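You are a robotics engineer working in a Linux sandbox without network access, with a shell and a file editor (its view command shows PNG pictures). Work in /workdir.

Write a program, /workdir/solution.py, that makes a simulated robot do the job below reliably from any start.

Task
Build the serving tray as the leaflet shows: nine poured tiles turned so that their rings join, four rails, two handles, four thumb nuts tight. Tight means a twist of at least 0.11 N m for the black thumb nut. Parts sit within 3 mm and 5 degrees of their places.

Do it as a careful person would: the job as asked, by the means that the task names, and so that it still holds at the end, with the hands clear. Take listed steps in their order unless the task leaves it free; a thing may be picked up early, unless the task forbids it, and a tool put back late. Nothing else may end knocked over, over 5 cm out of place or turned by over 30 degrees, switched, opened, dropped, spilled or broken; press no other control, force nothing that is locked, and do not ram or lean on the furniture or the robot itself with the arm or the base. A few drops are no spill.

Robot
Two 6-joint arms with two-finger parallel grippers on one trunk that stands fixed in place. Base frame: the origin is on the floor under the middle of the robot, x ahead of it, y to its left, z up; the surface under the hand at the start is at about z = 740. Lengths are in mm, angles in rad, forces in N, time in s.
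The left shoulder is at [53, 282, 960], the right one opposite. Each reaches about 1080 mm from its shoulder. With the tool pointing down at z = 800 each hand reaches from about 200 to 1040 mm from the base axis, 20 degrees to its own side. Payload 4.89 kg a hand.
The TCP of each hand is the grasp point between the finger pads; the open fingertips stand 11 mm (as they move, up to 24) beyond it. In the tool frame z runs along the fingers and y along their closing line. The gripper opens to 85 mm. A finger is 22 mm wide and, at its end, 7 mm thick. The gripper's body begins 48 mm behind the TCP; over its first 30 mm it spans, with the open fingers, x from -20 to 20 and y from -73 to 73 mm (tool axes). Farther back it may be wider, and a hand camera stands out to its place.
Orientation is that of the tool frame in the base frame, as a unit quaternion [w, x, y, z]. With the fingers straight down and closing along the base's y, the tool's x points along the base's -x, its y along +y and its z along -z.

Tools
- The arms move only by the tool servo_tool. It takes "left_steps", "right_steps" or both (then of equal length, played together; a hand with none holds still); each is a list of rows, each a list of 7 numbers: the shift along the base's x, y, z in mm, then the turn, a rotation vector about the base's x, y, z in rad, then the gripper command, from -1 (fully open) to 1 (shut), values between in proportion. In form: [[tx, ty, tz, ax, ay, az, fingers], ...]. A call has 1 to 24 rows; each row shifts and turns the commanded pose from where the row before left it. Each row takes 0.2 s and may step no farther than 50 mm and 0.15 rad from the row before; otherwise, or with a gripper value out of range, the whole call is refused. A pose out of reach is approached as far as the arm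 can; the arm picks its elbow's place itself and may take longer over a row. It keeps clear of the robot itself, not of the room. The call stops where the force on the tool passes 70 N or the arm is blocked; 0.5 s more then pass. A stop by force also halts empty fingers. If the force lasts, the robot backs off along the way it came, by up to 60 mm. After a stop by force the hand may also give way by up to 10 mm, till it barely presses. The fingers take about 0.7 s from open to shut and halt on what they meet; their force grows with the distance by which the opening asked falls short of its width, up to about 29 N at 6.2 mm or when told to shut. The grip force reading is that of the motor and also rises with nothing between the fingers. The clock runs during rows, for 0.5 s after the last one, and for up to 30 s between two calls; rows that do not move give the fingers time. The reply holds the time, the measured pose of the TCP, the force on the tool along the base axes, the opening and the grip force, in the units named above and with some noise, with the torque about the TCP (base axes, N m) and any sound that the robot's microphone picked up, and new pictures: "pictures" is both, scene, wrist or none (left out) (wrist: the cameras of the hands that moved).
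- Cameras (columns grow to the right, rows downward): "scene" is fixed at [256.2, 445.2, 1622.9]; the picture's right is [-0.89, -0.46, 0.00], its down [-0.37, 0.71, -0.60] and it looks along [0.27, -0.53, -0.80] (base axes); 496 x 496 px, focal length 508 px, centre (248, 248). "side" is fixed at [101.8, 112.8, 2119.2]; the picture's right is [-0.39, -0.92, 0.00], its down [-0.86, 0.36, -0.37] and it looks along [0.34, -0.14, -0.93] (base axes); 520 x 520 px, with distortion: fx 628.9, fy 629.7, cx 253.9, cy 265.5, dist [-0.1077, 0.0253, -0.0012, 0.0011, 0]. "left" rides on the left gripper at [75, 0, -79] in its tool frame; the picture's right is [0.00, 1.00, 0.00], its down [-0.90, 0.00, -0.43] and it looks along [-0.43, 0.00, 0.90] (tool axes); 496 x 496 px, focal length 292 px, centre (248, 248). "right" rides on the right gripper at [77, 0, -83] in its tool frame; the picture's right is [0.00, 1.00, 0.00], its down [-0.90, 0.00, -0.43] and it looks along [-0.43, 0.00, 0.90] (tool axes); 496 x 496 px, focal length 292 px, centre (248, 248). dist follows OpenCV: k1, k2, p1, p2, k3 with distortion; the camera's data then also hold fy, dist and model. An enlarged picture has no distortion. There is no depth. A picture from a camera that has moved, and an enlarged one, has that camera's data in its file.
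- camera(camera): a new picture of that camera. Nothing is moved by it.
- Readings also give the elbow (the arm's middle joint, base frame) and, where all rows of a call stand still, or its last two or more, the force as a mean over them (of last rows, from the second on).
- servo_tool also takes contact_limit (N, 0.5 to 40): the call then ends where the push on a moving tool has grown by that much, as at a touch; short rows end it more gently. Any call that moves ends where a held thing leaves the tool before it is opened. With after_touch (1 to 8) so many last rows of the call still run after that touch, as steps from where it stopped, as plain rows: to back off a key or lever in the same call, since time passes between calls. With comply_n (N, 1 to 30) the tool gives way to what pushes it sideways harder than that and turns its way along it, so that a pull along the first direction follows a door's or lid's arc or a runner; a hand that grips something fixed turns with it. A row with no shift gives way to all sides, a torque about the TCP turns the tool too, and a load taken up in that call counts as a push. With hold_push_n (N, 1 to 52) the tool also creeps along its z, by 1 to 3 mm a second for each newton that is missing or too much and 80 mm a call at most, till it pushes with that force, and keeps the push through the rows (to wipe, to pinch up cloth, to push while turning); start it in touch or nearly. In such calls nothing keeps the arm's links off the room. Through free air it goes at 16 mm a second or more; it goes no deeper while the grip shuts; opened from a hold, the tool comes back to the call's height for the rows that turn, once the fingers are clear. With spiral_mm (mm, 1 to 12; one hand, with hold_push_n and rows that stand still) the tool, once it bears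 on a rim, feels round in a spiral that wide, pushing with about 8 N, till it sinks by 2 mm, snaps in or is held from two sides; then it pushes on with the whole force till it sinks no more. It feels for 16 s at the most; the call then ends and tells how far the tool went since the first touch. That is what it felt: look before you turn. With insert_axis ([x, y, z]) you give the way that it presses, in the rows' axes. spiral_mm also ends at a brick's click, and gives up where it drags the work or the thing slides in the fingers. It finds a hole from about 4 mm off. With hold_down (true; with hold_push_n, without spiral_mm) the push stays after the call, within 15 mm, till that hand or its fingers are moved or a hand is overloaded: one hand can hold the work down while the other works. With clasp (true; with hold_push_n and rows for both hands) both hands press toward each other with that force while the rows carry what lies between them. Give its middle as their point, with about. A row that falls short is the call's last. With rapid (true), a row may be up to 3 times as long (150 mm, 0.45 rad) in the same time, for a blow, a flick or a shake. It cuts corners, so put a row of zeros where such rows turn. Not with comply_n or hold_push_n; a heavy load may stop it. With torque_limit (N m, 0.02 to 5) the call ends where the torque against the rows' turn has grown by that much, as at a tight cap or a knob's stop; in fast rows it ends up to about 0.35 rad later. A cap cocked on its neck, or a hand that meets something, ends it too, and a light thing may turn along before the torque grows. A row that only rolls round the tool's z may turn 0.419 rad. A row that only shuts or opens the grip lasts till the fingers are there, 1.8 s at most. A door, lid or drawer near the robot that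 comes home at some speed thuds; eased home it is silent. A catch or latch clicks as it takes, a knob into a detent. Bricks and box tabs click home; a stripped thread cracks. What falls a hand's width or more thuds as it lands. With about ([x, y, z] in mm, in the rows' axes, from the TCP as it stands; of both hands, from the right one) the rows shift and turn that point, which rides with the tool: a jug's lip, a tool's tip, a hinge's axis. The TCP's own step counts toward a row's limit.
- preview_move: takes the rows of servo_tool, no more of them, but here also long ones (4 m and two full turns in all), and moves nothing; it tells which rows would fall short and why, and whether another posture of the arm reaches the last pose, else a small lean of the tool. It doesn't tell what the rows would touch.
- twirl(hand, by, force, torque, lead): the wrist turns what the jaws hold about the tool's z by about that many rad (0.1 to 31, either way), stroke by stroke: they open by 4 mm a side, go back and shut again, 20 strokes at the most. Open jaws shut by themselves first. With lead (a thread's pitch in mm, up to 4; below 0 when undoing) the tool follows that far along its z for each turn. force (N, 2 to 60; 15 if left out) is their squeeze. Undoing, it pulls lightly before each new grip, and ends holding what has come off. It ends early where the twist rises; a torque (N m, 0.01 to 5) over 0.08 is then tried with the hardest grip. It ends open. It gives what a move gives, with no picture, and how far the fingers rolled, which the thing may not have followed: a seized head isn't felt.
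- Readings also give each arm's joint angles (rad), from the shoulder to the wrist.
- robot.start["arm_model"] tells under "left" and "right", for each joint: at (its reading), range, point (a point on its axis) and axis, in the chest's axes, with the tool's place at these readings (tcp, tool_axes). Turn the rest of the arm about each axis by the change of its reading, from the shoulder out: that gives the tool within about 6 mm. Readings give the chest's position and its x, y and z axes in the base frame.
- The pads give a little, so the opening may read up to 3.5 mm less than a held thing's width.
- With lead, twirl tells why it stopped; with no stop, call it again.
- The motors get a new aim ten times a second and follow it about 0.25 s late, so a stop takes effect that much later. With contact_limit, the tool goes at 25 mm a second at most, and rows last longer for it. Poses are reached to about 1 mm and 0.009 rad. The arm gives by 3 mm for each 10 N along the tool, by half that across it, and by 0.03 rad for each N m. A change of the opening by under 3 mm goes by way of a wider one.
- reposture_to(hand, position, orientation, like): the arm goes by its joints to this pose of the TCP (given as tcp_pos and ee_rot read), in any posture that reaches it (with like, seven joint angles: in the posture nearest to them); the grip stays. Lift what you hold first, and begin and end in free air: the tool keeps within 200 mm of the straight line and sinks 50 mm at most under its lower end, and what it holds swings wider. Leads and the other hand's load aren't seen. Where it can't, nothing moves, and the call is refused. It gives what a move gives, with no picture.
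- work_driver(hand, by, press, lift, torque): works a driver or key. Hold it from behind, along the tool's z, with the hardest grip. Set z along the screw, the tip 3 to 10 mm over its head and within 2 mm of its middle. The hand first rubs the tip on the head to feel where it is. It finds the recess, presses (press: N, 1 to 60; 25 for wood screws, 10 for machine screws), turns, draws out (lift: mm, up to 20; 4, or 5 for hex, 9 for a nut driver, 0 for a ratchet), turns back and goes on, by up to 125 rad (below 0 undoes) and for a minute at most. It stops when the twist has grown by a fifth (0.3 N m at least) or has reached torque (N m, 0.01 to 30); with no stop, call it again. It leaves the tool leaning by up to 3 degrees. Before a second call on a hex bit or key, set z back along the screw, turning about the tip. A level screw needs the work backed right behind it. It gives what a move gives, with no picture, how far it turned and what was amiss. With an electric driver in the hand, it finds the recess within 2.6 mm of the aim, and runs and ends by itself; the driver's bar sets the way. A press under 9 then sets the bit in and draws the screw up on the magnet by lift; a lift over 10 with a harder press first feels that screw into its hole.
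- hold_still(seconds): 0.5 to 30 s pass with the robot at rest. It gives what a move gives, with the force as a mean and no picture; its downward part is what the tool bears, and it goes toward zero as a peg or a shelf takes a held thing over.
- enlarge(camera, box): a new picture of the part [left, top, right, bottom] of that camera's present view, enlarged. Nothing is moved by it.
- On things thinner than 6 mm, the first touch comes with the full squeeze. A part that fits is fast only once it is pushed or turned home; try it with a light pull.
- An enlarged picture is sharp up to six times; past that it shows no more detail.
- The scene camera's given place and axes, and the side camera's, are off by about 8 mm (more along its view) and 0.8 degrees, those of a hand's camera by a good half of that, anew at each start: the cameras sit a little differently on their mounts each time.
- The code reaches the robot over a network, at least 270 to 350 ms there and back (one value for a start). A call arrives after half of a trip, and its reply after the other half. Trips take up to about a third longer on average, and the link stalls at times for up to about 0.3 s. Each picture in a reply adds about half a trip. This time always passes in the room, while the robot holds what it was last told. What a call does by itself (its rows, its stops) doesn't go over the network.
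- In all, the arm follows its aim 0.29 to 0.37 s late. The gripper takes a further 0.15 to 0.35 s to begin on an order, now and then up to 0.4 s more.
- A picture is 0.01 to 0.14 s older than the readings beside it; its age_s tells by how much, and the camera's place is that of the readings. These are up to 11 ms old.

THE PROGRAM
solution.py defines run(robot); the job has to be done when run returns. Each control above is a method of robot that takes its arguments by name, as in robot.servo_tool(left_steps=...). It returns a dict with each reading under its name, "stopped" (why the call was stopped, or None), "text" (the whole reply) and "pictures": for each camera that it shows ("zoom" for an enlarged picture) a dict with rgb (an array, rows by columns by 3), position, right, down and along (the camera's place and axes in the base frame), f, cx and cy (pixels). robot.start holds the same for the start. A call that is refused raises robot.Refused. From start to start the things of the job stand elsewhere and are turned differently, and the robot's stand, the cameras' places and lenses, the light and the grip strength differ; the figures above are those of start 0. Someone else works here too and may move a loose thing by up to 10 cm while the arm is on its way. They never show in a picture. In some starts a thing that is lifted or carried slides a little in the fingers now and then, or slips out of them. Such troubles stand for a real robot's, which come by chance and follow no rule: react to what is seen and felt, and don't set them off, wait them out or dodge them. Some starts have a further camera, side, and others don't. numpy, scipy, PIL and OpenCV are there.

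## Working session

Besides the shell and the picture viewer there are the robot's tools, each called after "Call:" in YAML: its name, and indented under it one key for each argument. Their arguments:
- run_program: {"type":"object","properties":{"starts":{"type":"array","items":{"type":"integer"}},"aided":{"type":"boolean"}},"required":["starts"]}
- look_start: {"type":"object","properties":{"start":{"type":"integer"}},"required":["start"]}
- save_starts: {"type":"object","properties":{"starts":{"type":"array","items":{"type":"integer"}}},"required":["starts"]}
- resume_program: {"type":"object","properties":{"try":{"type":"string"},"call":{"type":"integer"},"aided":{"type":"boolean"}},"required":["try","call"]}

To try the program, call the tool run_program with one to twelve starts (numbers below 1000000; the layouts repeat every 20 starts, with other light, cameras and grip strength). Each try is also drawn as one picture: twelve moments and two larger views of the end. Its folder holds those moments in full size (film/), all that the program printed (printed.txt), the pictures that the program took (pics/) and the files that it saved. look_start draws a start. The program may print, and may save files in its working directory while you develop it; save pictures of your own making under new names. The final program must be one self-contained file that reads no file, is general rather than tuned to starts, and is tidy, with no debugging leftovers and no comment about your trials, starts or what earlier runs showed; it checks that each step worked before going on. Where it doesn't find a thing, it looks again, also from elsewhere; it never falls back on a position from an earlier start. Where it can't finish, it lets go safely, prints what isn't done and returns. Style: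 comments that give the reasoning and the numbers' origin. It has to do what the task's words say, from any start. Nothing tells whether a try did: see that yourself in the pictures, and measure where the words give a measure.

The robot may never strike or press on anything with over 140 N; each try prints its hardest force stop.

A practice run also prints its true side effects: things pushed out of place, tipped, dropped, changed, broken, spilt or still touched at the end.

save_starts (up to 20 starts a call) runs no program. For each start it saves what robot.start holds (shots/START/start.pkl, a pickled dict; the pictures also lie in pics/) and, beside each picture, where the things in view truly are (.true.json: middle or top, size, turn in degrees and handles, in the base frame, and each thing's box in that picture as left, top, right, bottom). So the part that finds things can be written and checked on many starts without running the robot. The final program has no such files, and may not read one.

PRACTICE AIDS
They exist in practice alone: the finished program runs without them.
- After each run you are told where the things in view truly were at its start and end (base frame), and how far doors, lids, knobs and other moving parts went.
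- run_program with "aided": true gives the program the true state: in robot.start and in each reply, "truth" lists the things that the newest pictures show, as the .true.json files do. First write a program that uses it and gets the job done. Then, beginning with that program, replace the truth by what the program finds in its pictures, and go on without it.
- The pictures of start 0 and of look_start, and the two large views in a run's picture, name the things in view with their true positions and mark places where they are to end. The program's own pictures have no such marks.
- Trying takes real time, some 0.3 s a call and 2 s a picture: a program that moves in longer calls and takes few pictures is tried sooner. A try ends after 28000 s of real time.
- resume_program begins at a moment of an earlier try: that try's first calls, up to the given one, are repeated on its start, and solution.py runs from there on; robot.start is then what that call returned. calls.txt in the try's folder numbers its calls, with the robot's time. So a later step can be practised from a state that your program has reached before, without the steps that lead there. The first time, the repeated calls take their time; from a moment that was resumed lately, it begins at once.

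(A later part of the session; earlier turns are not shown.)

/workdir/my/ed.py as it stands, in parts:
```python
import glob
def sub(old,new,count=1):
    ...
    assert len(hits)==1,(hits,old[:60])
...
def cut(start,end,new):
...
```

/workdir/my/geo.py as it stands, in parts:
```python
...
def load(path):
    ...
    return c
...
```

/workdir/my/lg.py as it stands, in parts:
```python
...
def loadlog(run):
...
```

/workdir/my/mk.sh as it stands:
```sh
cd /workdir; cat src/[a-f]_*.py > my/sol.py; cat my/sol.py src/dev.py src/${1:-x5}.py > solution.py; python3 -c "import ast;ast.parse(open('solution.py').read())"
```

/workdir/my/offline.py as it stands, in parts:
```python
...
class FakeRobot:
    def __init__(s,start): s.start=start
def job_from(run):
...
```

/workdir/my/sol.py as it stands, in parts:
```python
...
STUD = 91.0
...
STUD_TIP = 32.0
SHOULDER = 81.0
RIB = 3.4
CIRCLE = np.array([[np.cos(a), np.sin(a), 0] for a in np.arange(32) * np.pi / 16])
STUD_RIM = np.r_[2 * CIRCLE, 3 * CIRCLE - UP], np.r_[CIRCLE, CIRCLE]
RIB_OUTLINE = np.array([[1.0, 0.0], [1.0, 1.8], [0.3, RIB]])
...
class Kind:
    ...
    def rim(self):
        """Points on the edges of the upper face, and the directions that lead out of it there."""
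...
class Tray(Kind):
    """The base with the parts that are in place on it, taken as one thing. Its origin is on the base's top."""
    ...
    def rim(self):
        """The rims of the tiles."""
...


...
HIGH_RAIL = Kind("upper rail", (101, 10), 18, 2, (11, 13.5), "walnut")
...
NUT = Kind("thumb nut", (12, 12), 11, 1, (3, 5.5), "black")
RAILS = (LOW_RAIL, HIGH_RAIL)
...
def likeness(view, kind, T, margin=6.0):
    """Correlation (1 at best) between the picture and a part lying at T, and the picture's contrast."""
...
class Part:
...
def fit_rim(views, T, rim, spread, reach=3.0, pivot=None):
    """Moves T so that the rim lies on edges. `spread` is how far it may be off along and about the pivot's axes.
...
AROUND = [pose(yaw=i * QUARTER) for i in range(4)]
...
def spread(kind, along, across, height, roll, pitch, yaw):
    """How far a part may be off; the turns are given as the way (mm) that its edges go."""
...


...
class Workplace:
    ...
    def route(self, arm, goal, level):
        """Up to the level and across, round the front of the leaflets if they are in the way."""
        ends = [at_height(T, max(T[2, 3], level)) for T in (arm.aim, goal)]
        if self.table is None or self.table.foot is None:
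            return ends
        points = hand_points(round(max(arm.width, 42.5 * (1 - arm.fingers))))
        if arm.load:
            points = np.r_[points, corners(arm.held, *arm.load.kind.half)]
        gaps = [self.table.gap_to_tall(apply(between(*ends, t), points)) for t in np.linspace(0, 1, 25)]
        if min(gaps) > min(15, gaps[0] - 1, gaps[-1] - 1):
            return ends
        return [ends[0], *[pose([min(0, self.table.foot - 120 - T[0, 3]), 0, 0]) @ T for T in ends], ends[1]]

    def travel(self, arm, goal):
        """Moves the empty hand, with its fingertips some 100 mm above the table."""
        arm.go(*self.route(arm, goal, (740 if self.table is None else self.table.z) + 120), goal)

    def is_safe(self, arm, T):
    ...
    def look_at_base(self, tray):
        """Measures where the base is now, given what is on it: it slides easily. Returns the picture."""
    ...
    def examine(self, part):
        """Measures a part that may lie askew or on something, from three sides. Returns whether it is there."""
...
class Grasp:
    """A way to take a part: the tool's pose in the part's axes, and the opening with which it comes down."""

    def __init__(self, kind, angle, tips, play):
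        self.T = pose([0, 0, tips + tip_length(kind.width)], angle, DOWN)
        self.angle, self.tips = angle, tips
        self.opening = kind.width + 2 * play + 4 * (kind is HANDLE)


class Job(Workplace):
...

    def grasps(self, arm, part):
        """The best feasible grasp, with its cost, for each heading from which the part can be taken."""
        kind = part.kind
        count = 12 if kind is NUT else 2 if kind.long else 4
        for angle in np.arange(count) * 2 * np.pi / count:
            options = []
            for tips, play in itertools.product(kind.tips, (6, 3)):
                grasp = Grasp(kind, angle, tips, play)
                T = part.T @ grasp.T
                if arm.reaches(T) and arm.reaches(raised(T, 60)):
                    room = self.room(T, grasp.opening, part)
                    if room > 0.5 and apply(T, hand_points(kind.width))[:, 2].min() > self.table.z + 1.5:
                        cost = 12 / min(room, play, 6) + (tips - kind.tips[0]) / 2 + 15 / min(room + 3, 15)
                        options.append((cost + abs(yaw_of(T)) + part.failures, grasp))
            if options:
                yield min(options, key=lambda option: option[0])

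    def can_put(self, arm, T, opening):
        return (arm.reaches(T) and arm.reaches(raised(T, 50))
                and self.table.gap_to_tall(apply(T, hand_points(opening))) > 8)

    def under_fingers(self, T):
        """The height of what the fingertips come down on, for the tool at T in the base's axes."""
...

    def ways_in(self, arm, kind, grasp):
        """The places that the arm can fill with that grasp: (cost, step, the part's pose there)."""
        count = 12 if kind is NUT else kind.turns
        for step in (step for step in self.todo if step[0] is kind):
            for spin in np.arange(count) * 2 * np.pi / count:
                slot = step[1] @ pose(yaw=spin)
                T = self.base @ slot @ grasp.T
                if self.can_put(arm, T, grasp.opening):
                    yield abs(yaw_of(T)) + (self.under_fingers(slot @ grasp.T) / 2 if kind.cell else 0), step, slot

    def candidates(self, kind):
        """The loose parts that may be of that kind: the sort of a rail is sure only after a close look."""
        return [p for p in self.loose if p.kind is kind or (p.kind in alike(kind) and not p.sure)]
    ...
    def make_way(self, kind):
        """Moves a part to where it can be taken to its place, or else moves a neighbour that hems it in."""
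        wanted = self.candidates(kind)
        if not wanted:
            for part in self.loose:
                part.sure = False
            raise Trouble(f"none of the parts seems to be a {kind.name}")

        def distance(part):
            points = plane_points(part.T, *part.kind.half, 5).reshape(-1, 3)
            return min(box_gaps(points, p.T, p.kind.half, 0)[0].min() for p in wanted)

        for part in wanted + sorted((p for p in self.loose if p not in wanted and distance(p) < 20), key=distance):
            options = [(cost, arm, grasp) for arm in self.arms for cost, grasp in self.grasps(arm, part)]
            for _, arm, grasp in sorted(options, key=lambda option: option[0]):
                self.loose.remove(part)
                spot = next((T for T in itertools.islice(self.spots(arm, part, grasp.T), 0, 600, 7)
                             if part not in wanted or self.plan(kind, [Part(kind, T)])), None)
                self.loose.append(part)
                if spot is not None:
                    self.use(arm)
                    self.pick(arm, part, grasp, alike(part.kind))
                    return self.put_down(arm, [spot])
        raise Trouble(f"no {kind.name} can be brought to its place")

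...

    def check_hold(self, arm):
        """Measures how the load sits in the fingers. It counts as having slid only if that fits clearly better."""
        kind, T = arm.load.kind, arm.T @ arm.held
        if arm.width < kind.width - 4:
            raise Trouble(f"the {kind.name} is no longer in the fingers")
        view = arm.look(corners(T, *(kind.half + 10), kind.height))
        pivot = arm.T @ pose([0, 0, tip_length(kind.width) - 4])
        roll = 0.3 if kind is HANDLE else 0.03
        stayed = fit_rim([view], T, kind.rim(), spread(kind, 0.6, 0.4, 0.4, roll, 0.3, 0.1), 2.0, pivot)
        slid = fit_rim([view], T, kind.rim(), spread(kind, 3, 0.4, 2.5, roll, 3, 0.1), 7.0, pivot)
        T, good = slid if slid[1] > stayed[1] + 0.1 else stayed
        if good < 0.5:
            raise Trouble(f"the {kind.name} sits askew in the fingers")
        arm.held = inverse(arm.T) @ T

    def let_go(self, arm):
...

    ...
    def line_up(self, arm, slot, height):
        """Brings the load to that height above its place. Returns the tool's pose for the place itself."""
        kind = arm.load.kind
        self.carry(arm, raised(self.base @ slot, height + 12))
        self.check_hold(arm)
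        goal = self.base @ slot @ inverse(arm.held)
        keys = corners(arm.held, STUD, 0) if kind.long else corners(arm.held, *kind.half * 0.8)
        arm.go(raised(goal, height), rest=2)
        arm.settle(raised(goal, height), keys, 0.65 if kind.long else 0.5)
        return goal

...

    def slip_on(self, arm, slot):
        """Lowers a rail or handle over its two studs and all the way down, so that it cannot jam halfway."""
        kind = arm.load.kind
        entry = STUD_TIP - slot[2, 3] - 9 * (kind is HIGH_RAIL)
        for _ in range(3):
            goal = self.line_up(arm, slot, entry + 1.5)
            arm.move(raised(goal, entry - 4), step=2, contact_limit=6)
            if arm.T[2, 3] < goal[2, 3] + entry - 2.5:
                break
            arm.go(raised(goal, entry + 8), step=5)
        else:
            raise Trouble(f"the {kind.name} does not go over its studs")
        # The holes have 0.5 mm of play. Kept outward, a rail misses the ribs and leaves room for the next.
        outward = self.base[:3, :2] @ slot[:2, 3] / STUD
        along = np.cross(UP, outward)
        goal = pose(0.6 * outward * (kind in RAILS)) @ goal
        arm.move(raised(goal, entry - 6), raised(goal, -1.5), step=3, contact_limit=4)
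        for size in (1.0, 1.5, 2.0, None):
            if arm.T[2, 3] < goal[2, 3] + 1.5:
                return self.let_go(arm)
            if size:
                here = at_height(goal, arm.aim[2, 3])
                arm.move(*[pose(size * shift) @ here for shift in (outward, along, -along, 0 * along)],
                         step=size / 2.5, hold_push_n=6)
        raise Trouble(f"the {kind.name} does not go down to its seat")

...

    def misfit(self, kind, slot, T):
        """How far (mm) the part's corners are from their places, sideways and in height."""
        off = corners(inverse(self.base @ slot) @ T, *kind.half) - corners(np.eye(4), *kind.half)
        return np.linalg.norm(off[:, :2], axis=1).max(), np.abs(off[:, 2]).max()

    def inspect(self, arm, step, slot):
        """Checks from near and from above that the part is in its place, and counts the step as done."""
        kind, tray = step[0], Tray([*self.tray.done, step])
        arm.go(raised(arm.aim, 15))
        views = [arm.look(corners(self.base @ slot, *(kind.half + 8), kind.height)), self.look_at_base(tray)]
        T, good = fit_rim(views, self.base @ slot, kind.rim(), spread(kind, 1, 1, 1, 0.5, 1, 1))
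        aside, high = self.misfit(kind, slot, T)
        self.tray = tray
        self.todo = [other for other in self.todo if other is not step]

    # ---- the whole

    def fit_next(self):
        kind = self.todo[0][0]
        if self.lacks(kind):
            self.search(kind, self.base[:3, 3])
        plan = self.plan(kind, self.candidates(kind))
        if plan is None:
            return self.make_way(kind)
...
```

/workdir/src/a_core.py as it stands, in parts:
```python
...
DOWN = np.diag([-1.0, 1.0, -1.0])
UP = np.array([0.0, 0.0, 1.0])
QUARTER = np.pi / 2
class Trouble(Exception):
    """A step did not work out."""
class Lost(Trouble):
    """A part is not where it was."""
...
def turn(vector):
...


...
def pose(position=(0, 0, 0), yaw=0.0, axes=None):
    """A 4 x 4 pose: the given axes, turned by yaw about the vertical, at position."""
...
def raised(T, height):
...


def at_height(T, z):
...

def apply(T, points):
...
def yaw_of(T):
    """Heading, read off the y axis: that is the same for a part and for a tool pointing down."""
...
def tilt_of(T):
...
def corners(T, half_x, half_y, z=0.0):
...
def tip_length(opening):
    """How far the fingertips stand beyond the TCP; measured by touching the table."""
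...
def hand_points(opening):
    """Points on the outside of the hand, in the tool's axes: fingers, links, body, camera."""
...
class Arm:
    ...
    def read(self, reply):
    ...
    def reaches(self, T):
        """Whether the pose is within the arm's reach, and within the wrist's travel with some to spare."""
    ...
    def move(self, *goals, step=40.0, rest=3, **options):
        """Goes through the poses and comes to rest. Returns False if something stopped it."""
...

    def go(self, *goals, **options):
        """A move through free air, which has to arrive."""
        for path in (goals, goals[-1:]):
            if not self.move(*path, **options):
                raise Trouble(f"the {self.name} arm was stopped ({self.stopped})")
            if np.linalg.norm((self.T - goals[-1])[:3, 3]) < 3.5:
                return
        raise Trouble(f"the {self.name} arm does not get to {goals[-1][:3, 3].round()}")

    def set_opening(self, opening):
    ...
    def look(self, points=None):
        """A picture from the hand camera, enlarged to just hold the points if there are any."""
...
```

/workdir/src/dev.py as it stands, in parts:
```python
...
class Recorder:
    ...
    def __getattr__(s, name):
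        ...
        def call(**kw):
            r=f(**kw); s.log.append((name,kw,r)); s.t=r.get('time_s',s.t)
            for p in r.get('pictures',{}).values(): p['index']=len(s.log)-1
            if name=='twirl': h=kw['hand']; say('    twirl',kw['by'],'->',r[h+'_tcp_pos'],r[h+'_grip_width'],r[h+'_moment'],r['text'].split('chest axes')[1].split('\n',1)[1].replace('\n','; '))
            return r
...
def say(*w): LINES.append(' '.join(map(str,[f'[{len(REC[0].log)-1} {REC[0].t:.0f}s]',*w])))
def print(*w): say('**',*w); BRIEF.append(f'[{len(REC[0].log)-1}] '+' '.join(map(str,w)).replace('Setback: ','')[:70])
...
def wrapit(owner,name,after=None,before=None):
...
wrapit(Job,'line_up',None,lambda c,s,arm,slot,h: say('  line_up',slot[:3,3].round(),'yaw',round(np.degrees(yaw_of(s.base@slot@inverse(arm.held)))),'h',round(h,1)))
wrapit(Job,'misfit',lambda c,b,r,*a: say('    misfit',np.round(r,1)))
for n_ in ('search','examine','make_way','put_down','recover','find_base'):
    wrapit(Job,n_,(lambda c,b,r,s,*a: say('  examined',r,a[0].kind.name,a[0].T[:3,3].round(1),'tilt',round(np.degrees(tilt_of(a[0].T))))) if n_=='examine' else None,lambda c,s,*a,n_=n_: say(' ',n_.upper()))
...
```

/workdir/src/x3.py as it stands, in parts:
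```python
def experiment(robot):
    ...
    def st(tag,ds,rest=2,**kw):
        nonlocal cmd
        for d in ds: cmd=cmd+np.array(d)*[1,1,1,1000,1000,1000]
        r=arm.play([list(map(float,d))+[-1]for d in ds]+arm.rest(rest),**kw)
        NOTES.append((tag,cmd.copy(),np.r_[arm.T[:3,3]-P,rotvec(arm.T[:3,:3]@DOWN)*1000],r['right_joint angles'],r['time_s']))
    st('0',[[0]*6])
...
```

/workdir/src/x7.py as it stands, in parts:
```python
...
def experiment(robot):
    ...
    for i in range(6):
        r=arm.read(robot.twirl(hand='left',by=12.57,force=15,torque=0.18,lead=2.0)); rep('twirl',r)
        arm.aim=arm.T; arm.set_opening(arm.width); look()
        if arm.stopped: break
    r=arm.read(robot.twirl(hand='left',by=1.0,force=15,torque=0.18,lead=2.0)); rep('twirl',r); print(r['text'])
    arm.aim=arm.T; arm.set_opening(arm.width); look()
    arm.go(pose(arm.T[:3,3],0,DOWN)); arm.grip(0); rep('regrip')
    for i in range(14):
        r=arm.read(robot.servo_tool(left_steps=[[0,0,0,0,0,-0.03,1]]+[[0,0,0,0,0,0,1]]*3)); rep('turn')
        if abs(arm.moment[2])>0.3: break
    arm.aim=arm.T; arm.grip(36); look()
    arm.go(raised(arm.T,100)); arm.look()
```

View /workdir/my/o.png

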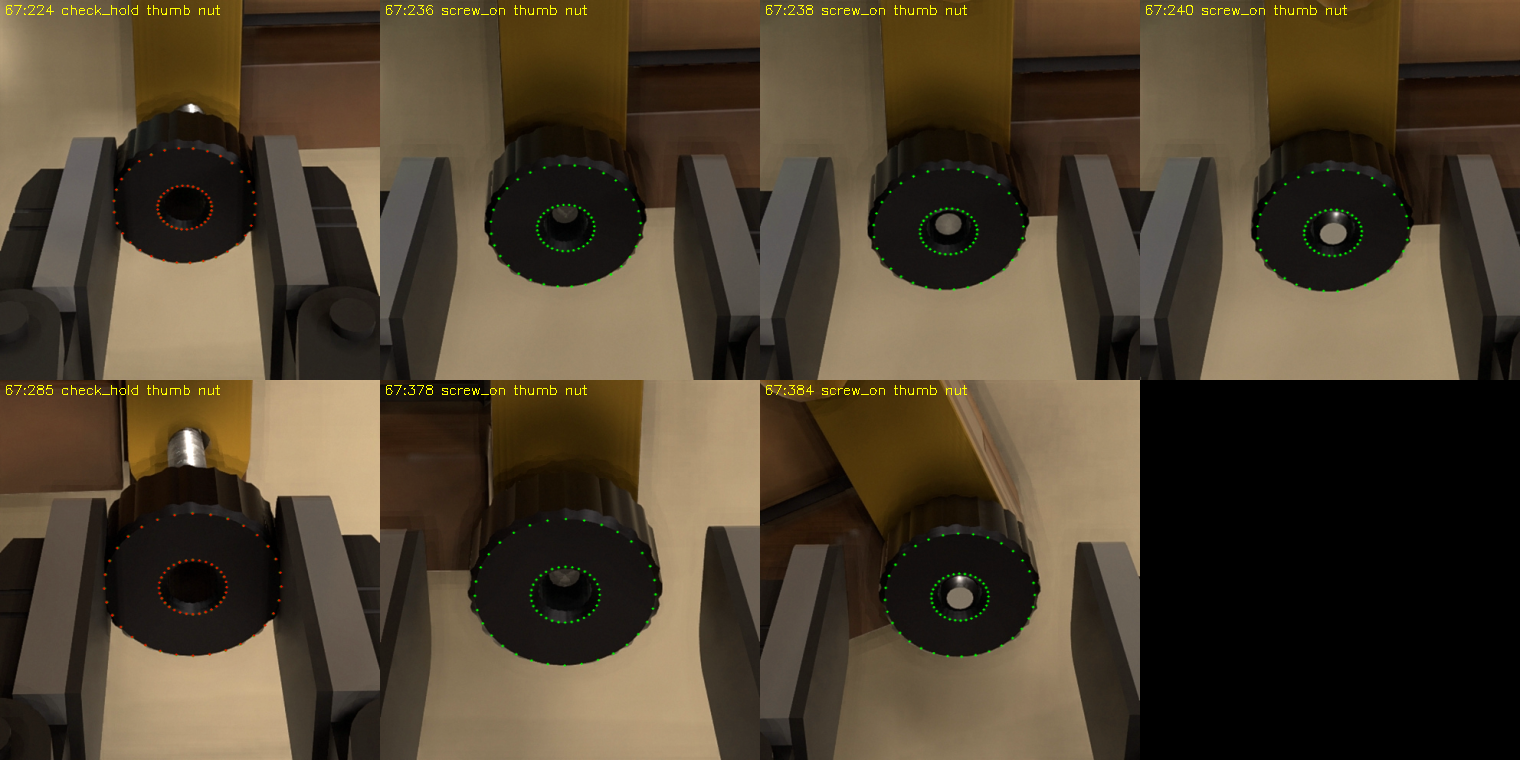

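```bash
cd /workdir && python3 - <<'EOF'
import sys; sys.path.insert(0,'/workdir/my')
from show import *
for run in sorted(glob.glob('/workdir/runs/*/log.pkl')):
    name=run.split('/')[-2]
    if int(name[:3])<10: continue
    try: log,_=loadlog(name)
    except Exception as e: continue
    for i,(n,kw,r) in enumerate(log):
        if n=='twirl':
            h=kw['hand']
            def yaw(r):
                w,x,y,z=r[h+'_ee_rot']; return round(np.degrees(yaw_of(pose(axes=Rotation.from_quat([x,y,z,w]).as_matrix()))))
            p=log[i-1][2]
            print(name,i,h,kw['by'],kw.get('lead'),'yaw',yaw(p),'->',yaw(r),'j7',p[h+'_joint angles'][-1],r[h+'_joint angles'][-1],'dt',round(r['time_s']-p['time_s']),r['text'].split('chest axes')[1].split('\n',1)[1].replace('\n','; ')[:150])
EOF
python3 my/show.py 3 500 015_start67:196,206,215; ls runs/015_start67
```

```text
011_start41 324 left 25 1.0 yaw 3 -> -178 j7 0.475 -2.681 dt 60 fingers rolled: 15.708; strokes: 6
calls.txt
dev.txt
film
film.png
log.pkl
pics
printed.txt
solution.pyTraceback (most recent call last):
  File "<stdin>", line 14, in <module>
  File "<stdin>", line 12, in yaw
KeyError: 'left_ee_rot'
```

View /workdir/my/o.png

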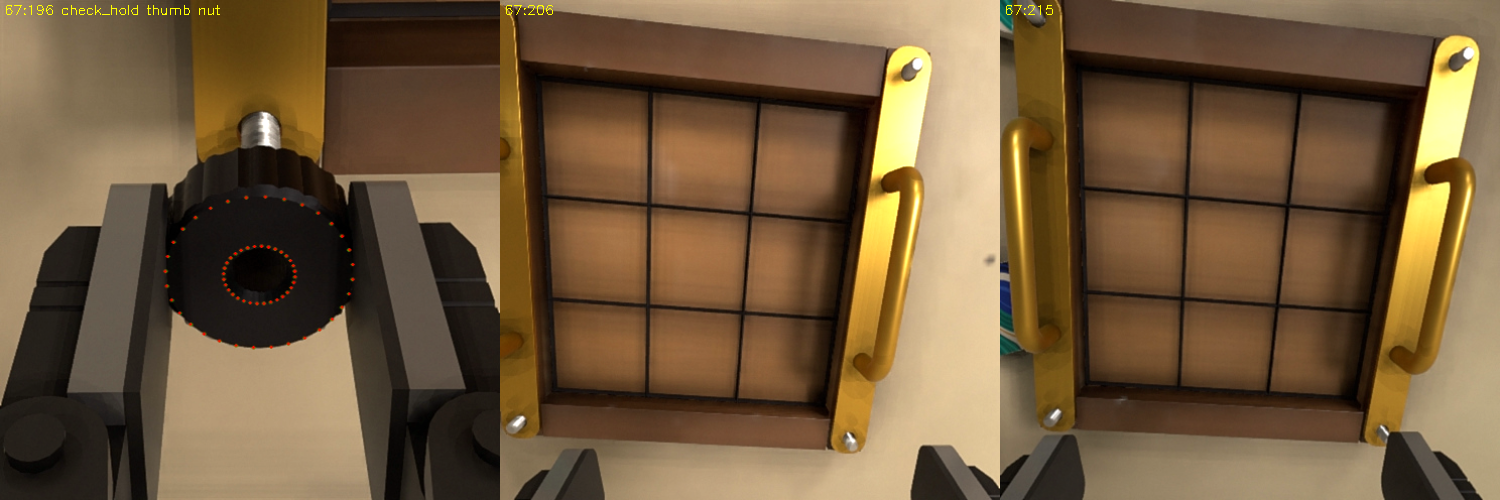

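```bash
cd /workdir && python3 - <<'EOF'
import sys; sys.path.insert(0,'/workdir/my')
from show import *
for run in sorted(glob.glob('/workdir/runs/*/log.pkl')):
    name=run.split('/')[-2]
    if int(name[:3])<10: continue
    try: log,_=loadlog(name)
    except Exception as e: continue
    for i,(n,kw,r) in enumerate(log):
        if n=='twirl':
            h=kw['hand']
            def yaw(r):
                w,x,y,z=r[h+'_ee_rot']; return round(np.degrees(yaw_of(pose(axes=Rotation.from_quat([x,y,z,w]).as_matrix()))))
            p=[x[2] for x in log[:i] if h+'_ee_rot' in x[2]][-1]
            print(name,i,h,kw['by'],kw.get('lead'),'yaw',yaw(p),'->',yaw(r),'j7',p[h+'_joint angles'][-1],r[h+'_joint angles'][-1],'dt',round(r['time_s']-p['time_s']),r['text'].split('chest axes')[1].split('\n',1)[1].replace('\n','; ')[:100])
log,_=loadlog('015_start67')
for i in (199,200,201): 
    n,kw,r=log[i]; print(i,n,np.array(kw['left_steps'])[:,:3].round(1).tolist(),r['left_tcp_pos'],r['left_wrist_force'])
EOF
```

```text
011_start41 324 left 25 1.0 yaw 3 -> -178 j7 0.475 -2.681 dt 60 fingers rolled: 15.708; strokes: 6
011_start41 326 left 25 1.0 yaw -178 -> -131 j7 -2.681 -1.857 dt 74 fingers rolled: 12.566; strokes: 6
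011_start41 328 left 25 1.0 yaw -131 -> -7 j7 -1.857 0.297 dt 33 fingers rolled: 1.955; strokes: 2; stopped: the grip shut on nothing
011_start41 352 left 25 1.0 yaw 2 -> -158 j7 0.23 -2.578 dt 60 fingers rolled: 15.359; strokes: 6
011_start41 354 left 25 1.0 yaw -158 -> -49 j7 -2.578 -0.674 dt 35 fingers rolled: 2.217; strokes: 2; stopped: the grip shut on nothing
011_start41 370 left 25 1.0 yaw 3 -> 13 j7 0.323 0.497 dt 21 fingers rolled: 2.967; strokes: 2; stopped: the grip shut on nothing
011_start41 386 left 25 1.0 yaw 2 -> -7 j7 0.607 0.436 dt 22 fingers rolled: 3.316; strokes: 2; stopped: the grip shut on nothing
013_start41 6 left 12.57 2.0 yaw 3 -> 3 j7 0.482 0.478 dt 22 fingers rolled: 3.142; strokes: 2; stopped: the grip shut on nothing
013_start41 8 left 1.0 2.0 yaw 3 -> -54 j7 0.478 -0.517 dt 8 fingers rolled: 0.995; strokes: 1
015_start67 235 right 12.57 2.0 yaw -5 -> -5 j7 0.367 0.367 dt 52 fingers rolled: 12.566; strokes: 6
015_start67 237 right 12.57 2.0 yaw -5 -> -5 j7 0.367 0.358 dt 53 fingers rolled: 12.566; strokes: 6
015_start67 239 right 12.57 2.0 yaw -5 -> -4 j7 0.358 0.347 dt 55 fingers rolled: 12.566; strokes: 6
015_start67 241 right 12.57 2.0 yaw -4 -> -21 j7 0.347 0.644 dt 14 fingers rolled: 0.14; strokes: 2; stopped: the twist at the wrist rose to the torque asked for
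015_start67 261 right 12.57 2.0 yaw -5 -> -5 j7 0.489 0.49 dt 53 fingers rolled: 12.566; strokes: 6
015_start67 263 right 12.57 2.0 yaw -5 -> -5 j7 0.49 0.482 dt 53 fingers rolled: 12.566; strokes: 6
015_start67 265 right 12.57 2.0 yaw -5 -> -5 j7 0.482 0.482 dt 56 fingers rolled: 12.566; strokes: 6
015_start67 267 right 12.57 2.0 yaw -5 -> -23 j7 0.482 0.806 dt 14 fingers rolled: 0.14; strokes: 2; stopped: the twist at the wrist rose to the torque asked for
015_start67 377 left 12.57 2.0 yaw 2 -> 2 j7 0.278 0.283 dt 52 fingers rolled: 12.566; strokes: 6
015_start67 379 left 12.57 2.0 yaw 2 -> 3 j7 0.283 0.288 dt 54 fingers rolled: 12.566; strokes: 6
015_start67 381 left 12.57 2.0 yaw 3 -> 3 j7 0.288 0.284 dt 53 fingers rolled: 12.566; strokes: 6
015_start67 383 left 12.57 2.0 yaw 3 -> -22 j7 0.284 -0.14 dt 28 fingers rolled: 3.316; strokes: 4; stopped: the twist at the wrist rose to the torque asked for
199 servo_tool [[-0.0, -0.0, -0.9], [-0.0, -0.0, -0.9], [-0.0, -0.0, -0.9], [-0.0, -0.0, -0.9], [-0.0, -0.0, -0.9], [-0.0, -0.0, -0.9], [0.0, 0.0, 0.0], [0.0, 0.0, 0.0], [0.0, 0.0, 0.0]] [677.3, -69.9, 807.0] [-0.2, -0.5, -2.8]
200 servo_tool [[0.0, 0.0, 0.0], [0.0, 0.0, 0.0], [0.0, 0.0, 0.0]] [677.4, -69.8, 807.0] [-0.6, 0.4, -2.1]
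201 servo_tool [[0.0, 0.0, 19.3], [-5.2, -23.6, 0.0], [-5.2, -23.6, 0.0], [-5.2, -23.6, 0.0], [-5.2, -23.6, 0.0], [-5.2, -23.6, 0.0], [-5.2, -23.6, 0.0], [0.0, 0.0, -20.5], [0.0, 0.0, -20.5], [0.0, 0.0, 0.0], [0.0, 0.0, 0.0], [0.0, 0.0, 0.0]] [644.4, -211.0, 786.8] [-0.3, 0.2, -0.1]
```

```bash
cd /workdir && python3 - <<'EOF'
import json,glob,numpy as np
f=sorted(glob.glob('shots/0/**/*.true.json',recursive=True)); print(f)
d=json.load(open(f[0])); 
L=d if isinstance(d,list) else d.get('things',d)
for t in L: print({k:v for k,v in t.items() if k!='box'})
EOF
```

```text
[]Traceback (most recent call last):
  File "<stdin>", line 3, in <module>
IndexError: list index out of range
```

```bash
cd /workdir && ls; find . -name "*.true.json" | head -5; ls my
```

```text
my
pics
runs
shots
solution.py
src
start0
ba.py
ed.py
geo.py
he_left.npy
he_right.npy
lg.py
m1.png
m2.png
m3.png
mk.sh
montage.py
o.png
o2.png
offline.py
show.py
sol.py
sv.py
t1.py
t2.py
t_find.py
t_find2.py
tex.pkl
tex.py
```

```bash
cd /workdir && ls shots shots/0 pics start0 | head -60; ls runs | tr '\n' ' '; df -h /workdir | tail -1
```

```text
pics:

shots:
0
1
10
11
12
13
14
15
16
17
18
19
2
3
4
5
6
7
8
9

shots/0:
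pics
start.pkl

start0:
pics
001_start0 003_start0 004_start0 005_start0 005_start1 006_start0 007_start0 007_start2 008_start20 008_start21 008_start22 008_start23 008_start24 008_start25 008_start26 008_start27 008_start28 008_start29 009_start30 009_start31 009_start32 009_start33 009_start34 009_start35 009_start36 009_start37 009_start38 009_start39 010_start0 011_start40 011_start41 011_start42 011_start43 011_start44 011_start45 012_start46 012_start47 012_start48 012_start49 012_start50 012_start51 012_start52 012_start53 012_start54 012_start55 012_start56 012_start57 013_start41 014_start60 014_start61 014_start62 014_start63 014_start64 014_start65 015_start62 015_start63 015_start64 015_start65 015_start66 015_start67 /dev/vda        252G  2.6G   79G   4% /
```

```bash
cd /workdir && ls shots/0/pics; python3 - <<'EOF'
import sys; sys.path.insert(0,'/workdir/my')
from offline import *
for run in sorted(glob.glob('/workdir/runs/01[45]*/log.pkl')):
    name=run.split('/')[-2]
    try: job=job_from(name)
    except Exception as e: continue
    xs=max((job.base@R@pose([91,91,0]))[0,3] for R in AROUND)
    print(name,round(job.table.foot-xs))
EOF
cat my/t_find2.py | head -30
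```

```text
000_left.json
000_left.png
000_right.json
000_right.png
000_scene.json
000_scene.png
000_side.json
000_side.png
014_start60 128
014_start61 105
014_start62 130
014_start63 110
014_start64 84
014_start65 86
015_start67 124
import sys,time; sys.path.insert(0,'my')
from lg import *
from sol import *
import sol; sys.modules['a_core']=sol
ims=[]
for r in map(int,sys.argv[1:]):
    vs,N=survey(r); allp=[]; t=time.time()
    canvas=np.zeros((401,551,3),np.float32); C=pose([630,-40,745]); P=plane_points(C,400,550,2); bestang=np.full(P.shape[:2],9.)
    for v in vs:
        v.tones[280:]=np.nan; v.rgb[280:]=np.nan
        ps=find_parts(v,np.array([v.eye[0]+80,v.eye[1],740]),330); allp+=ps
        im=v.sample(P); ang=np.linalg.norm(P[...,:2]-v.eye[:2],axis=-1)/400; m=np.isfinite(im[...,0])&(ang<bestang); canvas[m]=im[m]; bestang[m]=ang[m]
    ps=without_doubles(allp); im=bgr(canvas*1.3)
    print(r,round(time.time()-t,1),{k.name:sorted([round(float(p.score),2) for p in ps if p.kind is k])[::-1] for k in KINDS})
    for p in ps:
        q=(apply(inverse(C)@p.T,np.array([[1,1,0],[1,-1,0],[-1,-1,0],[-1,1,0]])*np.r_[p.kind.half,0])[:,:2]/2+[200,275])[:,::-1]
        col=[(0,255,255),(0,255,0),(255,0,255),(255,255,0),(0,0,255),(255,255,255),(0,165,255)][KINDS.index(p.kind)]
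        cv2.polylines(im,[np.round(q*8).astype(np.int32)],True,col,1,cv2.LINE_AA,3); cv2.circle(im,tuple(np.round(q[0] if p.kind is CORNER else (q[0]+q[1])/2).astype(int).tolist()),2,col,-1)
        cv2.putText(im,f'{p.score:.2f}'[1:],tuple((q.mean(0)+[8,0]).astype(int).tolist()),0,.35,(255,255,255),1)
    cv2.putText(im,str(r),(5,15),0,.6,(0,255,255),1); ims.append(im)
grid(ims,'my/m3.png',3)
```

```bash
cd /workdir && python3 - <<'EOF'
import sys; sys.path.insert(0,'/workdir/my')
from ed import *
# tolerant travel
sub('''    def go(self, *goals, **options):
        """A move through free air, which has to arrive."""
        for path in (goals, goals[-1:]):
            if not self.move(*path, **options):
                raise Trouble(f"the {self.name} arm was stopped ({self.stopped})")
            if np.linalg.norm((self.T - goals[-1])[:3, 3]) < 3.5:
                return
        raise Trouble(f"the {self.name} arm does not get to {goals[-1][:3, 3].round()}")
''','''    def go(self, *goals, within=3.5, **options):
        """A move through free air, which has to arrive within that many mm."""
        for path in (goals, goals[-1:]):
            if not self.move(*path, **options):
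                raise Trouble(f"the {self.name} arm was stopped ({self.stopped})")
            if np.linalg.norm((self.T - goals[-1])[:3, 3]) < within:
                return
        raise Trouble(f"the {self.name} arm does not get to {goals[-1][:3, 3].round()}")
''')
sub('''        """Moves the empty hand, with its fingertips some 100 mm above the table."""
        arm.go(*self.route(arm, goal, (740 if self.table is None else self.table.z) + 120), goal)
''','''        """Moves the empty hand, with its fingertips some 100 mm above the table. A viewpoint need not be exact."""
        arm.go(*self.route(arm, goal, (740 if self.table is None else self.table.z) + 120), goal, within=100)
''')
sub('''        ends = [at_height(T, max(T[2, 3], level)) for T in (arm.aim, goal)]
        if self.table is None or self.table.foot is None:
            return ends
''','''        ends = [at_height(T, max(T[2, 3], level)) for T in (arm.aim, goal)]
        # A pose given twice makes the arm pause there; it would cut the corner otherwise.
        if self.table is None or self.table.foot is None:
            return [ends[0], *ends]
''')
sub('''            return ends
        return [ends[0], *[pose(''','''            return [ends[0], *ends]
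        return [ends[0], ends[0], *[pose(''')
# leaning grasps
sub('''    def __init__(self, kind, angle, tips, play):
        self.T = pose([0, 0, tips + tip_length(kind.width)], angle, DOWN)
        self.angle, self.tips = angle, tips
''','''    def __init__(self, kind, angle, tips, play, lean):
        # Leaning about the closing line dips one corner of the 22 mm wide fingertips.
        self.T = (pose([0, 0, tips + 11 * np.sin(abs(lean))], angle, turn([0, lean, 0]))
                  @ pose([0, 0, tip_length(kind.width)], axes=DOWN))
        self.tips = tips
''')
cut('''    def grasps(self, arm, part):''','''    def can_put(''','''    def grasps(self, arm, part, leans=(0.0,)):
        """The best feasible grasp, with its cost, for each heading from which the part can be taken."""
        kind = part.kind
        count = 12 if kind is NUT else 2 if kind.long else 4
        for angle in np.arange(count) * 2 * np.pi / count:
            options = []
            for tips, play, lean in itertools.product(kind.tips, (6, 3), leans):
                grasp = Grasp(kind, angle, tips, play, lean)
                T = part.T @ grasp.T
                if arm.reaches(T) and arm.reaches(raised(T, 60)):
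                    room = self.room(T, grasp.opening, part)
                    if room > 0.5 and apply(T, hand_points(kind.width))[:, 2].min() > self.table.z + 1.5:
                        cost = 12 / min(room, play, 6) + (tips - kind.tips[0]) / 2 + 15 / min(room + 3, 15)
                        options.append((cost + abs(yaw_of(T)) + 10 * abs(lean) + part.failures, grasp))
            if options:
                yield min(options, key=lambda option: option[0])

''')
sub('''            options = [(cost, arm, grasp) for arm in self.arms for cost, grasp in self.grasps(arm, part)]
''','''            options = [(cost, arm, grasp) for arm in self.arms
                       for cost, grasp in self.grasps(arm, part, (0, 0.2, -0.2, 0.4, -0.4))]
''')
sub('''                if self.can_put(arm, T, grasp.opening):
                    yield abs(yaw_of(T)) + (self.under_fingers(slot @ grasp.T) / 2 if kind.cell else 0), step, slot
''','''                if self.can_put(arm, T, grasp.opening):
                    # A stroke on a nut is half a turn: begun at 90 degrees, it keeps the camera off the leaflet.
                    cost = 3 * abs(yaw_of(T) - QUARTER) if kind is NUT else abs(yaw_of(T))
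                    yield cost + (self.under_fingers(slot @ grasp.T) / 2 if kind.cell else 0), step, slot
''')
sub('''        keys = corners(arm.held, STUD, 0) if kind.long else corners(arm.held, *kind.half * 0.8)
''','''        keys = corners(arm.held, *((STUD, 0) if kind.long else (20, 20) if kind.cell else (0, 0)))
''')
cut('''    def slip_on(self, arm, slot):''','''    def misfit(''','''    def work_down(self, arm, goal, height, first):
        """Wiggles the load under a light push, toward `first` to begin with, till it is down to that height."""
        second = np.cross(UP, first)
        for size in (1.0, 1.5, 2.0):
            if arm.T[2, 3] < goal[2, 3] + height:
                break
            here = at_height(goal, arm.aim[2, 3])
            shifts = (first, second, -first, -second, 0 * first)
            arm.move(*[pose(size * shift) @ here for shift in shifts], step=size / 2.5, hold_push_n=5)
        return arm.T[2, 3] < goal[2, 3] + height

    def slip_on(self, arm, slot):
        """Lowers a rail or handle over its two studs and all the way down, so that it cannot jam halfway."""
        kind = arm.load.kind
        entry = STUD_TIP - slot[2, 3] - 9 * (kind is HIGH_RAIL)
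        for _ in range(3):
            goal = self.line_up(arm, slot, entry + 1.5)
            arm.move(raised(goal, entry - 4), step=2, contact_limit=6)
            if arm.T[2, 3] < goal[2, 3] + entry - 2.5:
                break
            arm.go(raised(goal, entry + 8), step=5)
        else:
            raise Trouble(f"the {kind.name} does not go over its studs")
        # The holes have 0.5 mm of play. Kept outward, a rail misses the ribs and leaves room for the next.
        outward = self.base[:3, :2] @ slot[:2, 3] / STUD
        goal = pose(0.6 * outward * (kind in RAILS)) @ goal
        arm.move(raised(goal, entry - 6), raised(goal, -1.5), step=3, contact_limit=4)
        self.work_down(arm, goal, 1.5, outward)
        self.let_go(arm)

    def screw_on(self, arm, slot):
        """Lowers the nut over its stud's plain tip onto the thread, and turns it till it is tight."""
        entry = STUD_TIP - slot[2, 3]
        goal = self.line_up(arm, slot, entry + 1.5)
        arm.move(raised(goal, entry - 5.5), step=1, contact_limit=3)
        if not self.work_down(arm, goal, entry - 3, self.base[:3, 0]):
            raise Trouble("the thumb nut does not go over its stud")
        self.check_grip(arm)
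        arm.load = None
        for turns in (4.8, 2.7, 1.5):
            arm.read(self.robot.twirl(hand=arm.name, by=2 * np.pi * turns, force=15, torque=TWIST, lead=1.0))
            arm.aim = arm.T
            arm.set_opening(arm.width)
            if arm.stopped:
                break
        if "torque asked for" not in str(arm.stopped):
            raise Lost(Part(NUT, self.base @ slot), "the thumb nut does not get tight")

''')
sub('''    def check_hold(self, arm):
        """Measures how the load sits in the fingers. It counts as having slid only if that fits clearly better."""
        kind, T = arm.load.kind, arm.T @ arm.held
        if arm.width < kind.width - 4:
            raise Trouble(f"the {kind.name} is no longer in the fingers")
''','''    def check_grip(self, arm):
        if arm.width < arm.load.kind.width - 4:
            raise Trouble(f"the {arm.load.kind.name} is no longer in the fingers")

    def check_hold(self, arm):
        """Measures how the load sits in the fingers. It counts as having slid only if that fits clearly better."""
        self.check_grip(arm)
        kind, T = arm.load.kind, arm.T @ arm.held
''')
cut('''    def inspect(self, arm, step, slot):''','''    # ---- the whole''','''    def rub_home(self, part, slot):
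        """Drags a tile that is caught on a rib or a neighbour toward its cell, under the shut fingertips."""
        arm, way = self.active, (self.base @ slot - part.T)[:3, 3] * [1, 1, 0]
        top = apply(part.T, UP * part.kind.height)
        T = pose(top + UP * tip_length(0), axes=DOWN)
        arm.set_opening(0)
        self.travel(arm, raised(T, 8))
        arm.move(raised(T, -4), step=2, contact_limit=3)
        way *= 1 + 2 / max(np.linalg.norm(way), 0.1)
        arm.move(pose(way) @ arm.aim, step=1, hold_push_n=4)
        arm.go(raised(arm.aim, 20))
        arm.set_opening(85)

    def inspect(self, arm, step, slot):
        """Checks from near and from above that the part is in its place, and counts the step as done."""
        kind, tray = step[0], Tray([*self.tray.done, step])
        arm.go(raised(arm.aim, 15))
        views = [arm.look(corners(self.base @ slot, *(kind.half + 8), kind.height)), self.look_at_base(tray)]
        T, good = fit_rim(views, self.base @ slot, kind.rim(), spread(kind, 1, 1, 1, 0.5, 1, 0.01 + (kind is not NUT)))
        part = Part(kind, T)
        if good < 0.6 or max(self.misfit(kind, slot, T)) > 2 or likeness(views[1], kind, T, 0.0)[0] < 0.5 * bool(kind.cell):
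            for tries_left in (2, 1, 0):
                if not self.examine(part):
                    raise Lost(part, f"the {kind.name} is not in its place")
                aside, high = self.misfit(kind, slot, part.T)
                if max(aside, high) < 2.2:
                    break
                if not (kind.cell and aside < 12 and tries_left):
                    self.loose.append(part)
                    raise Trouble(f"the {kind.name} does not sit in its place")
                self.rub_home(part, slot)
                self.look_at_base(tray)
        self.tray = tray
        self.todo = [other for other in self.todo if other is not step]

''')
sub('''        if arm.load:
            arm.move()
            if arm.width''','''        if arm.load:
            arm.move(raised(arm.aim, 15), step=4, contact_limit=10)
            if arm.width''')
sub('''RIB = 3.4
''','''RIB = 3.4
TWIST = 0.18
''')
sub("'put_down','recover','find_base'):","'put_down','recover','find_base','rub_home'):")
sub("wrapit(Job,'misfit'","wrapit(Job,'work_down',lambda c,b,r,s,arm,goal,*a: say('    down',r,round(arm.T[2,3]-goal[2,3],1),'calls',len(REC[0].log)-b),lambda c,*a,**k: len(REC[0].log))\nwrapit(Job,'misfit'")
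EOF
sh my/mk.sh x5; python3 - <<'EOF'
import sys,time; sys.path.insert(0,'/workdir/my')
from offline import *
job=job_from('015_start67')
p=[p for p in job.loose if p.kind is NUT][2]
for arm in job.arms:
    for c,g in job.grasps(arm,p,(0,.2,-.2,.4,-.4)): print(arm.name,round(c,1),np.degrees([yaw_of(p.T@g.T),tilt_of(g.T)]).round(),job.room(p.T@g.T,g.opening,p))
print(job.table.y[job.table.boards].max())
EOF
```

```text
left 9.2 [-49.  11.] 3.2750890161666906
left 9.6 [71. 23.] 4.906311863382655
left 9.0 [-109.   23.] 10.659605727365772
left 6.5 [-79.  11.] 10.28182946176154
249.0
```

Call:
run_program:
  starts: [68,69,70,71,72,73]

```text
start 68: the program ran to its end; ended at 639 s after 251 calls; force stops 0; side effects: none; picture: runs/016_start68/film.png
truly, at the start (base frame, mm): 
truly, at the end (base frame, mm): 
left to do: 17 | [95] a edge tile is not where it was. [108] a edge tile is not where it was. [121] a edge tile is not where it was. [134] a edge tile is not where it was. EXC Lost('a edge tile is not where it was')

start 69: the program ran to its end; ended at 1632 s after 452 calls; force stops 0; side effects: none; picture: runs/016_start69/film.png
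truly, at the start (base frame, mm): 
truly, at the end (base frame, mm): studded base middle [609.0, 36.0, 762.0], turned -93.0 degrees; gold tile middle [609.0, 37.0, 757.0], turned -3.0 degrees; teal tile middle [662.0, 34.0, 757.0], turned -93.0 degrees; teal tile middle [612.0, 89.0, 757.0], turned -3.0 degrees; teal tile middle [607.0, -17.0, 757.0], turned 177.0 degrees; teal tile middle [556.0, 39.0, 757.0], turned 87.0 degrees; blue tile middle [665.0, 86.0, 757.0], turned -3.0 degrees; blue tile middle [553.0, -14.0, 757.0], turned 177.0 degrees; blue tile middle [660.0, -19.0, 757.0], turned -93.0 degrees; blue tile middle [559.0, 92.0, 757.0], turned 87.0 degrees; walnut rail middle [518.0, 41.0, 761.0], turned -93.0 degrees; walnut rail middle [700.0, 32.0, 761.0], turned 87.0 degrees; walnut rail middle [614.0, 128.0, 761.0], turned 177.0 degrees; walnut rail middle [605.0, -55.0, 761.0], turned 177.0 degrees; gold handle middle [614.0, 127.0, 788.0], turned 177.0 degrees; gold handle middle [604.0, -55.0, 788.0], turned -3.0 degrees
left to do: 0 |

start 70: the program ran to its end; ended at 964 s after 424 calls; force stops 0; side effects: none; picture: runs/016_start70/film.png
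truly, at the start (base frame, mm): 
truly, at the end (base frame, mm): studded base middle [557.0, 138.0, 762.0], turned -81.0 degrees; gold tile middle [557.0, 138.0, 757.0], turned -171.0 degrees; teal tile middle [505.0, 130.0, 757.0], turned 99.0 degrees; teal tile middle [566.0, 86.0, 757.0], turned -171.0 degrees; teal tile middle [610.0, 146.0, 757.0], turned -81.0 degrees; teal tile middle [549.0, 190.0, 757.0], turned 8.0 degrees; blue tile middle [496.0, 182.0, 757.0], turned 99.0 degrees; blue tile middle [601.0, 199.0, 757.0], turned 9.0 degrees; blue tile middle [617.0, 94.0, 757.0], turned -81.0 degrees; blue tile middle [512.0, 77.0, 757.0], turned -171.0 degrees; walnut rail middle [647.0, 152.0, 761.0], turned 99.0 degrees; walnut rail middle [467.0, 123.0, 761.0], turned 99.0 degrees; walnut rail middle [543.0, 228.0, 761.0], turned -171.0 degrees; walnut rail middle [730.0, 445.0, 749.0], turned 174.0 degrees; gold handle middle [843.0, 285.0, 758.0], turned 98.0 degrees; gold handle middle [847.0, 63.0, 758.0], turned 94.0 degrees
left to do: 7 | [326] a lower rail is not where it was. [391] no upper rail can be brought to its place. [394] no upper rail can be brought to its place. [397] no upper rail can be brought to its place. EXC Trouble('no upper rail can be brought to its place')

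start 71: the program ran to its end; ended at 1586 s after 435 calls; force stops 0; side effects: none; picture: runs/016_start71/film.png
truly, at the start (base frame, mm): 
truly, at the end (base frame, mm): studded base middle [655.0, -74.0, 762.0], turned -89.0 degrees; gold tile middle [655.0, -75.0, 757.0], turned -179.0 degrees; teal tile middle [708.0, -73.0, 757.0], turned -89.0 degrees; teal tile middle [654.0, -21.0, 757.0], turned 1.0 degrees; teal tile middle [602.0, -76.0, 757.0], turned 92.0 degrees; teal tile middle [657.0, -127.0, 757.0], turned -179.0 degrees; blue tile middle [603.0, -129.0, 757.0], turned -178.0 degrees; blue tile middle [707.0, -20.0, 757.0], turned 2.0 degrees; blue tile middle [709.0, -126.0, 757.0], turned -89.0 degrees; blue tile middle [601.0, -23.0, 757.0], turned 91.0 degrees; walnut rail middle [746.0, -72.0, 761.0], turned 91.0 degrees; walnut rail middle [564.0, -76.0, 761.0], turned 91.0 degrees; walnut rail middle [652.0, 17.0, 761.0], turned -179.0 degrees; walnut rail middle [657.0, -166.0, 761.0], turned -179.0 degrees; gold handle middle [652.0, 17.0, 788.0], turned 1.0 degrees; gold handle middle [657.0, -165.0, 788.0], turned 2.0 degrees
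left to do: 0 | [157] a corner tile is not where it was.

start 72: the program ran to its end; ended at 172 s after 66 calls; force stops 0; side effects: none; picture: runs/016_start72/film.png
truly, at the start (base frame, mm): 
truly, at the end (base frame, mm): 
left to do: 19 | EXC Trouble('the right arm does not get to [ 981. -154. 1051.]')

start 73: the program ran to its end; ended at 854 s after 363 calls; force stops 0; side effects: none; picture: runs/016_start73/film.png
truly, at the start (base frame, mm): 
truly, at the end (base frame, mm): 
left to do: 9 | [143] a edge tile is not where it was. [159] the fingers met something beside a edge tile. [199] the right arm was stopped (stopped in row 10 (right hand): the held th [217] the right arm was stopped (stopped in row 14 (right hand): the held th EXC Trouble('that is a upper rail')
```

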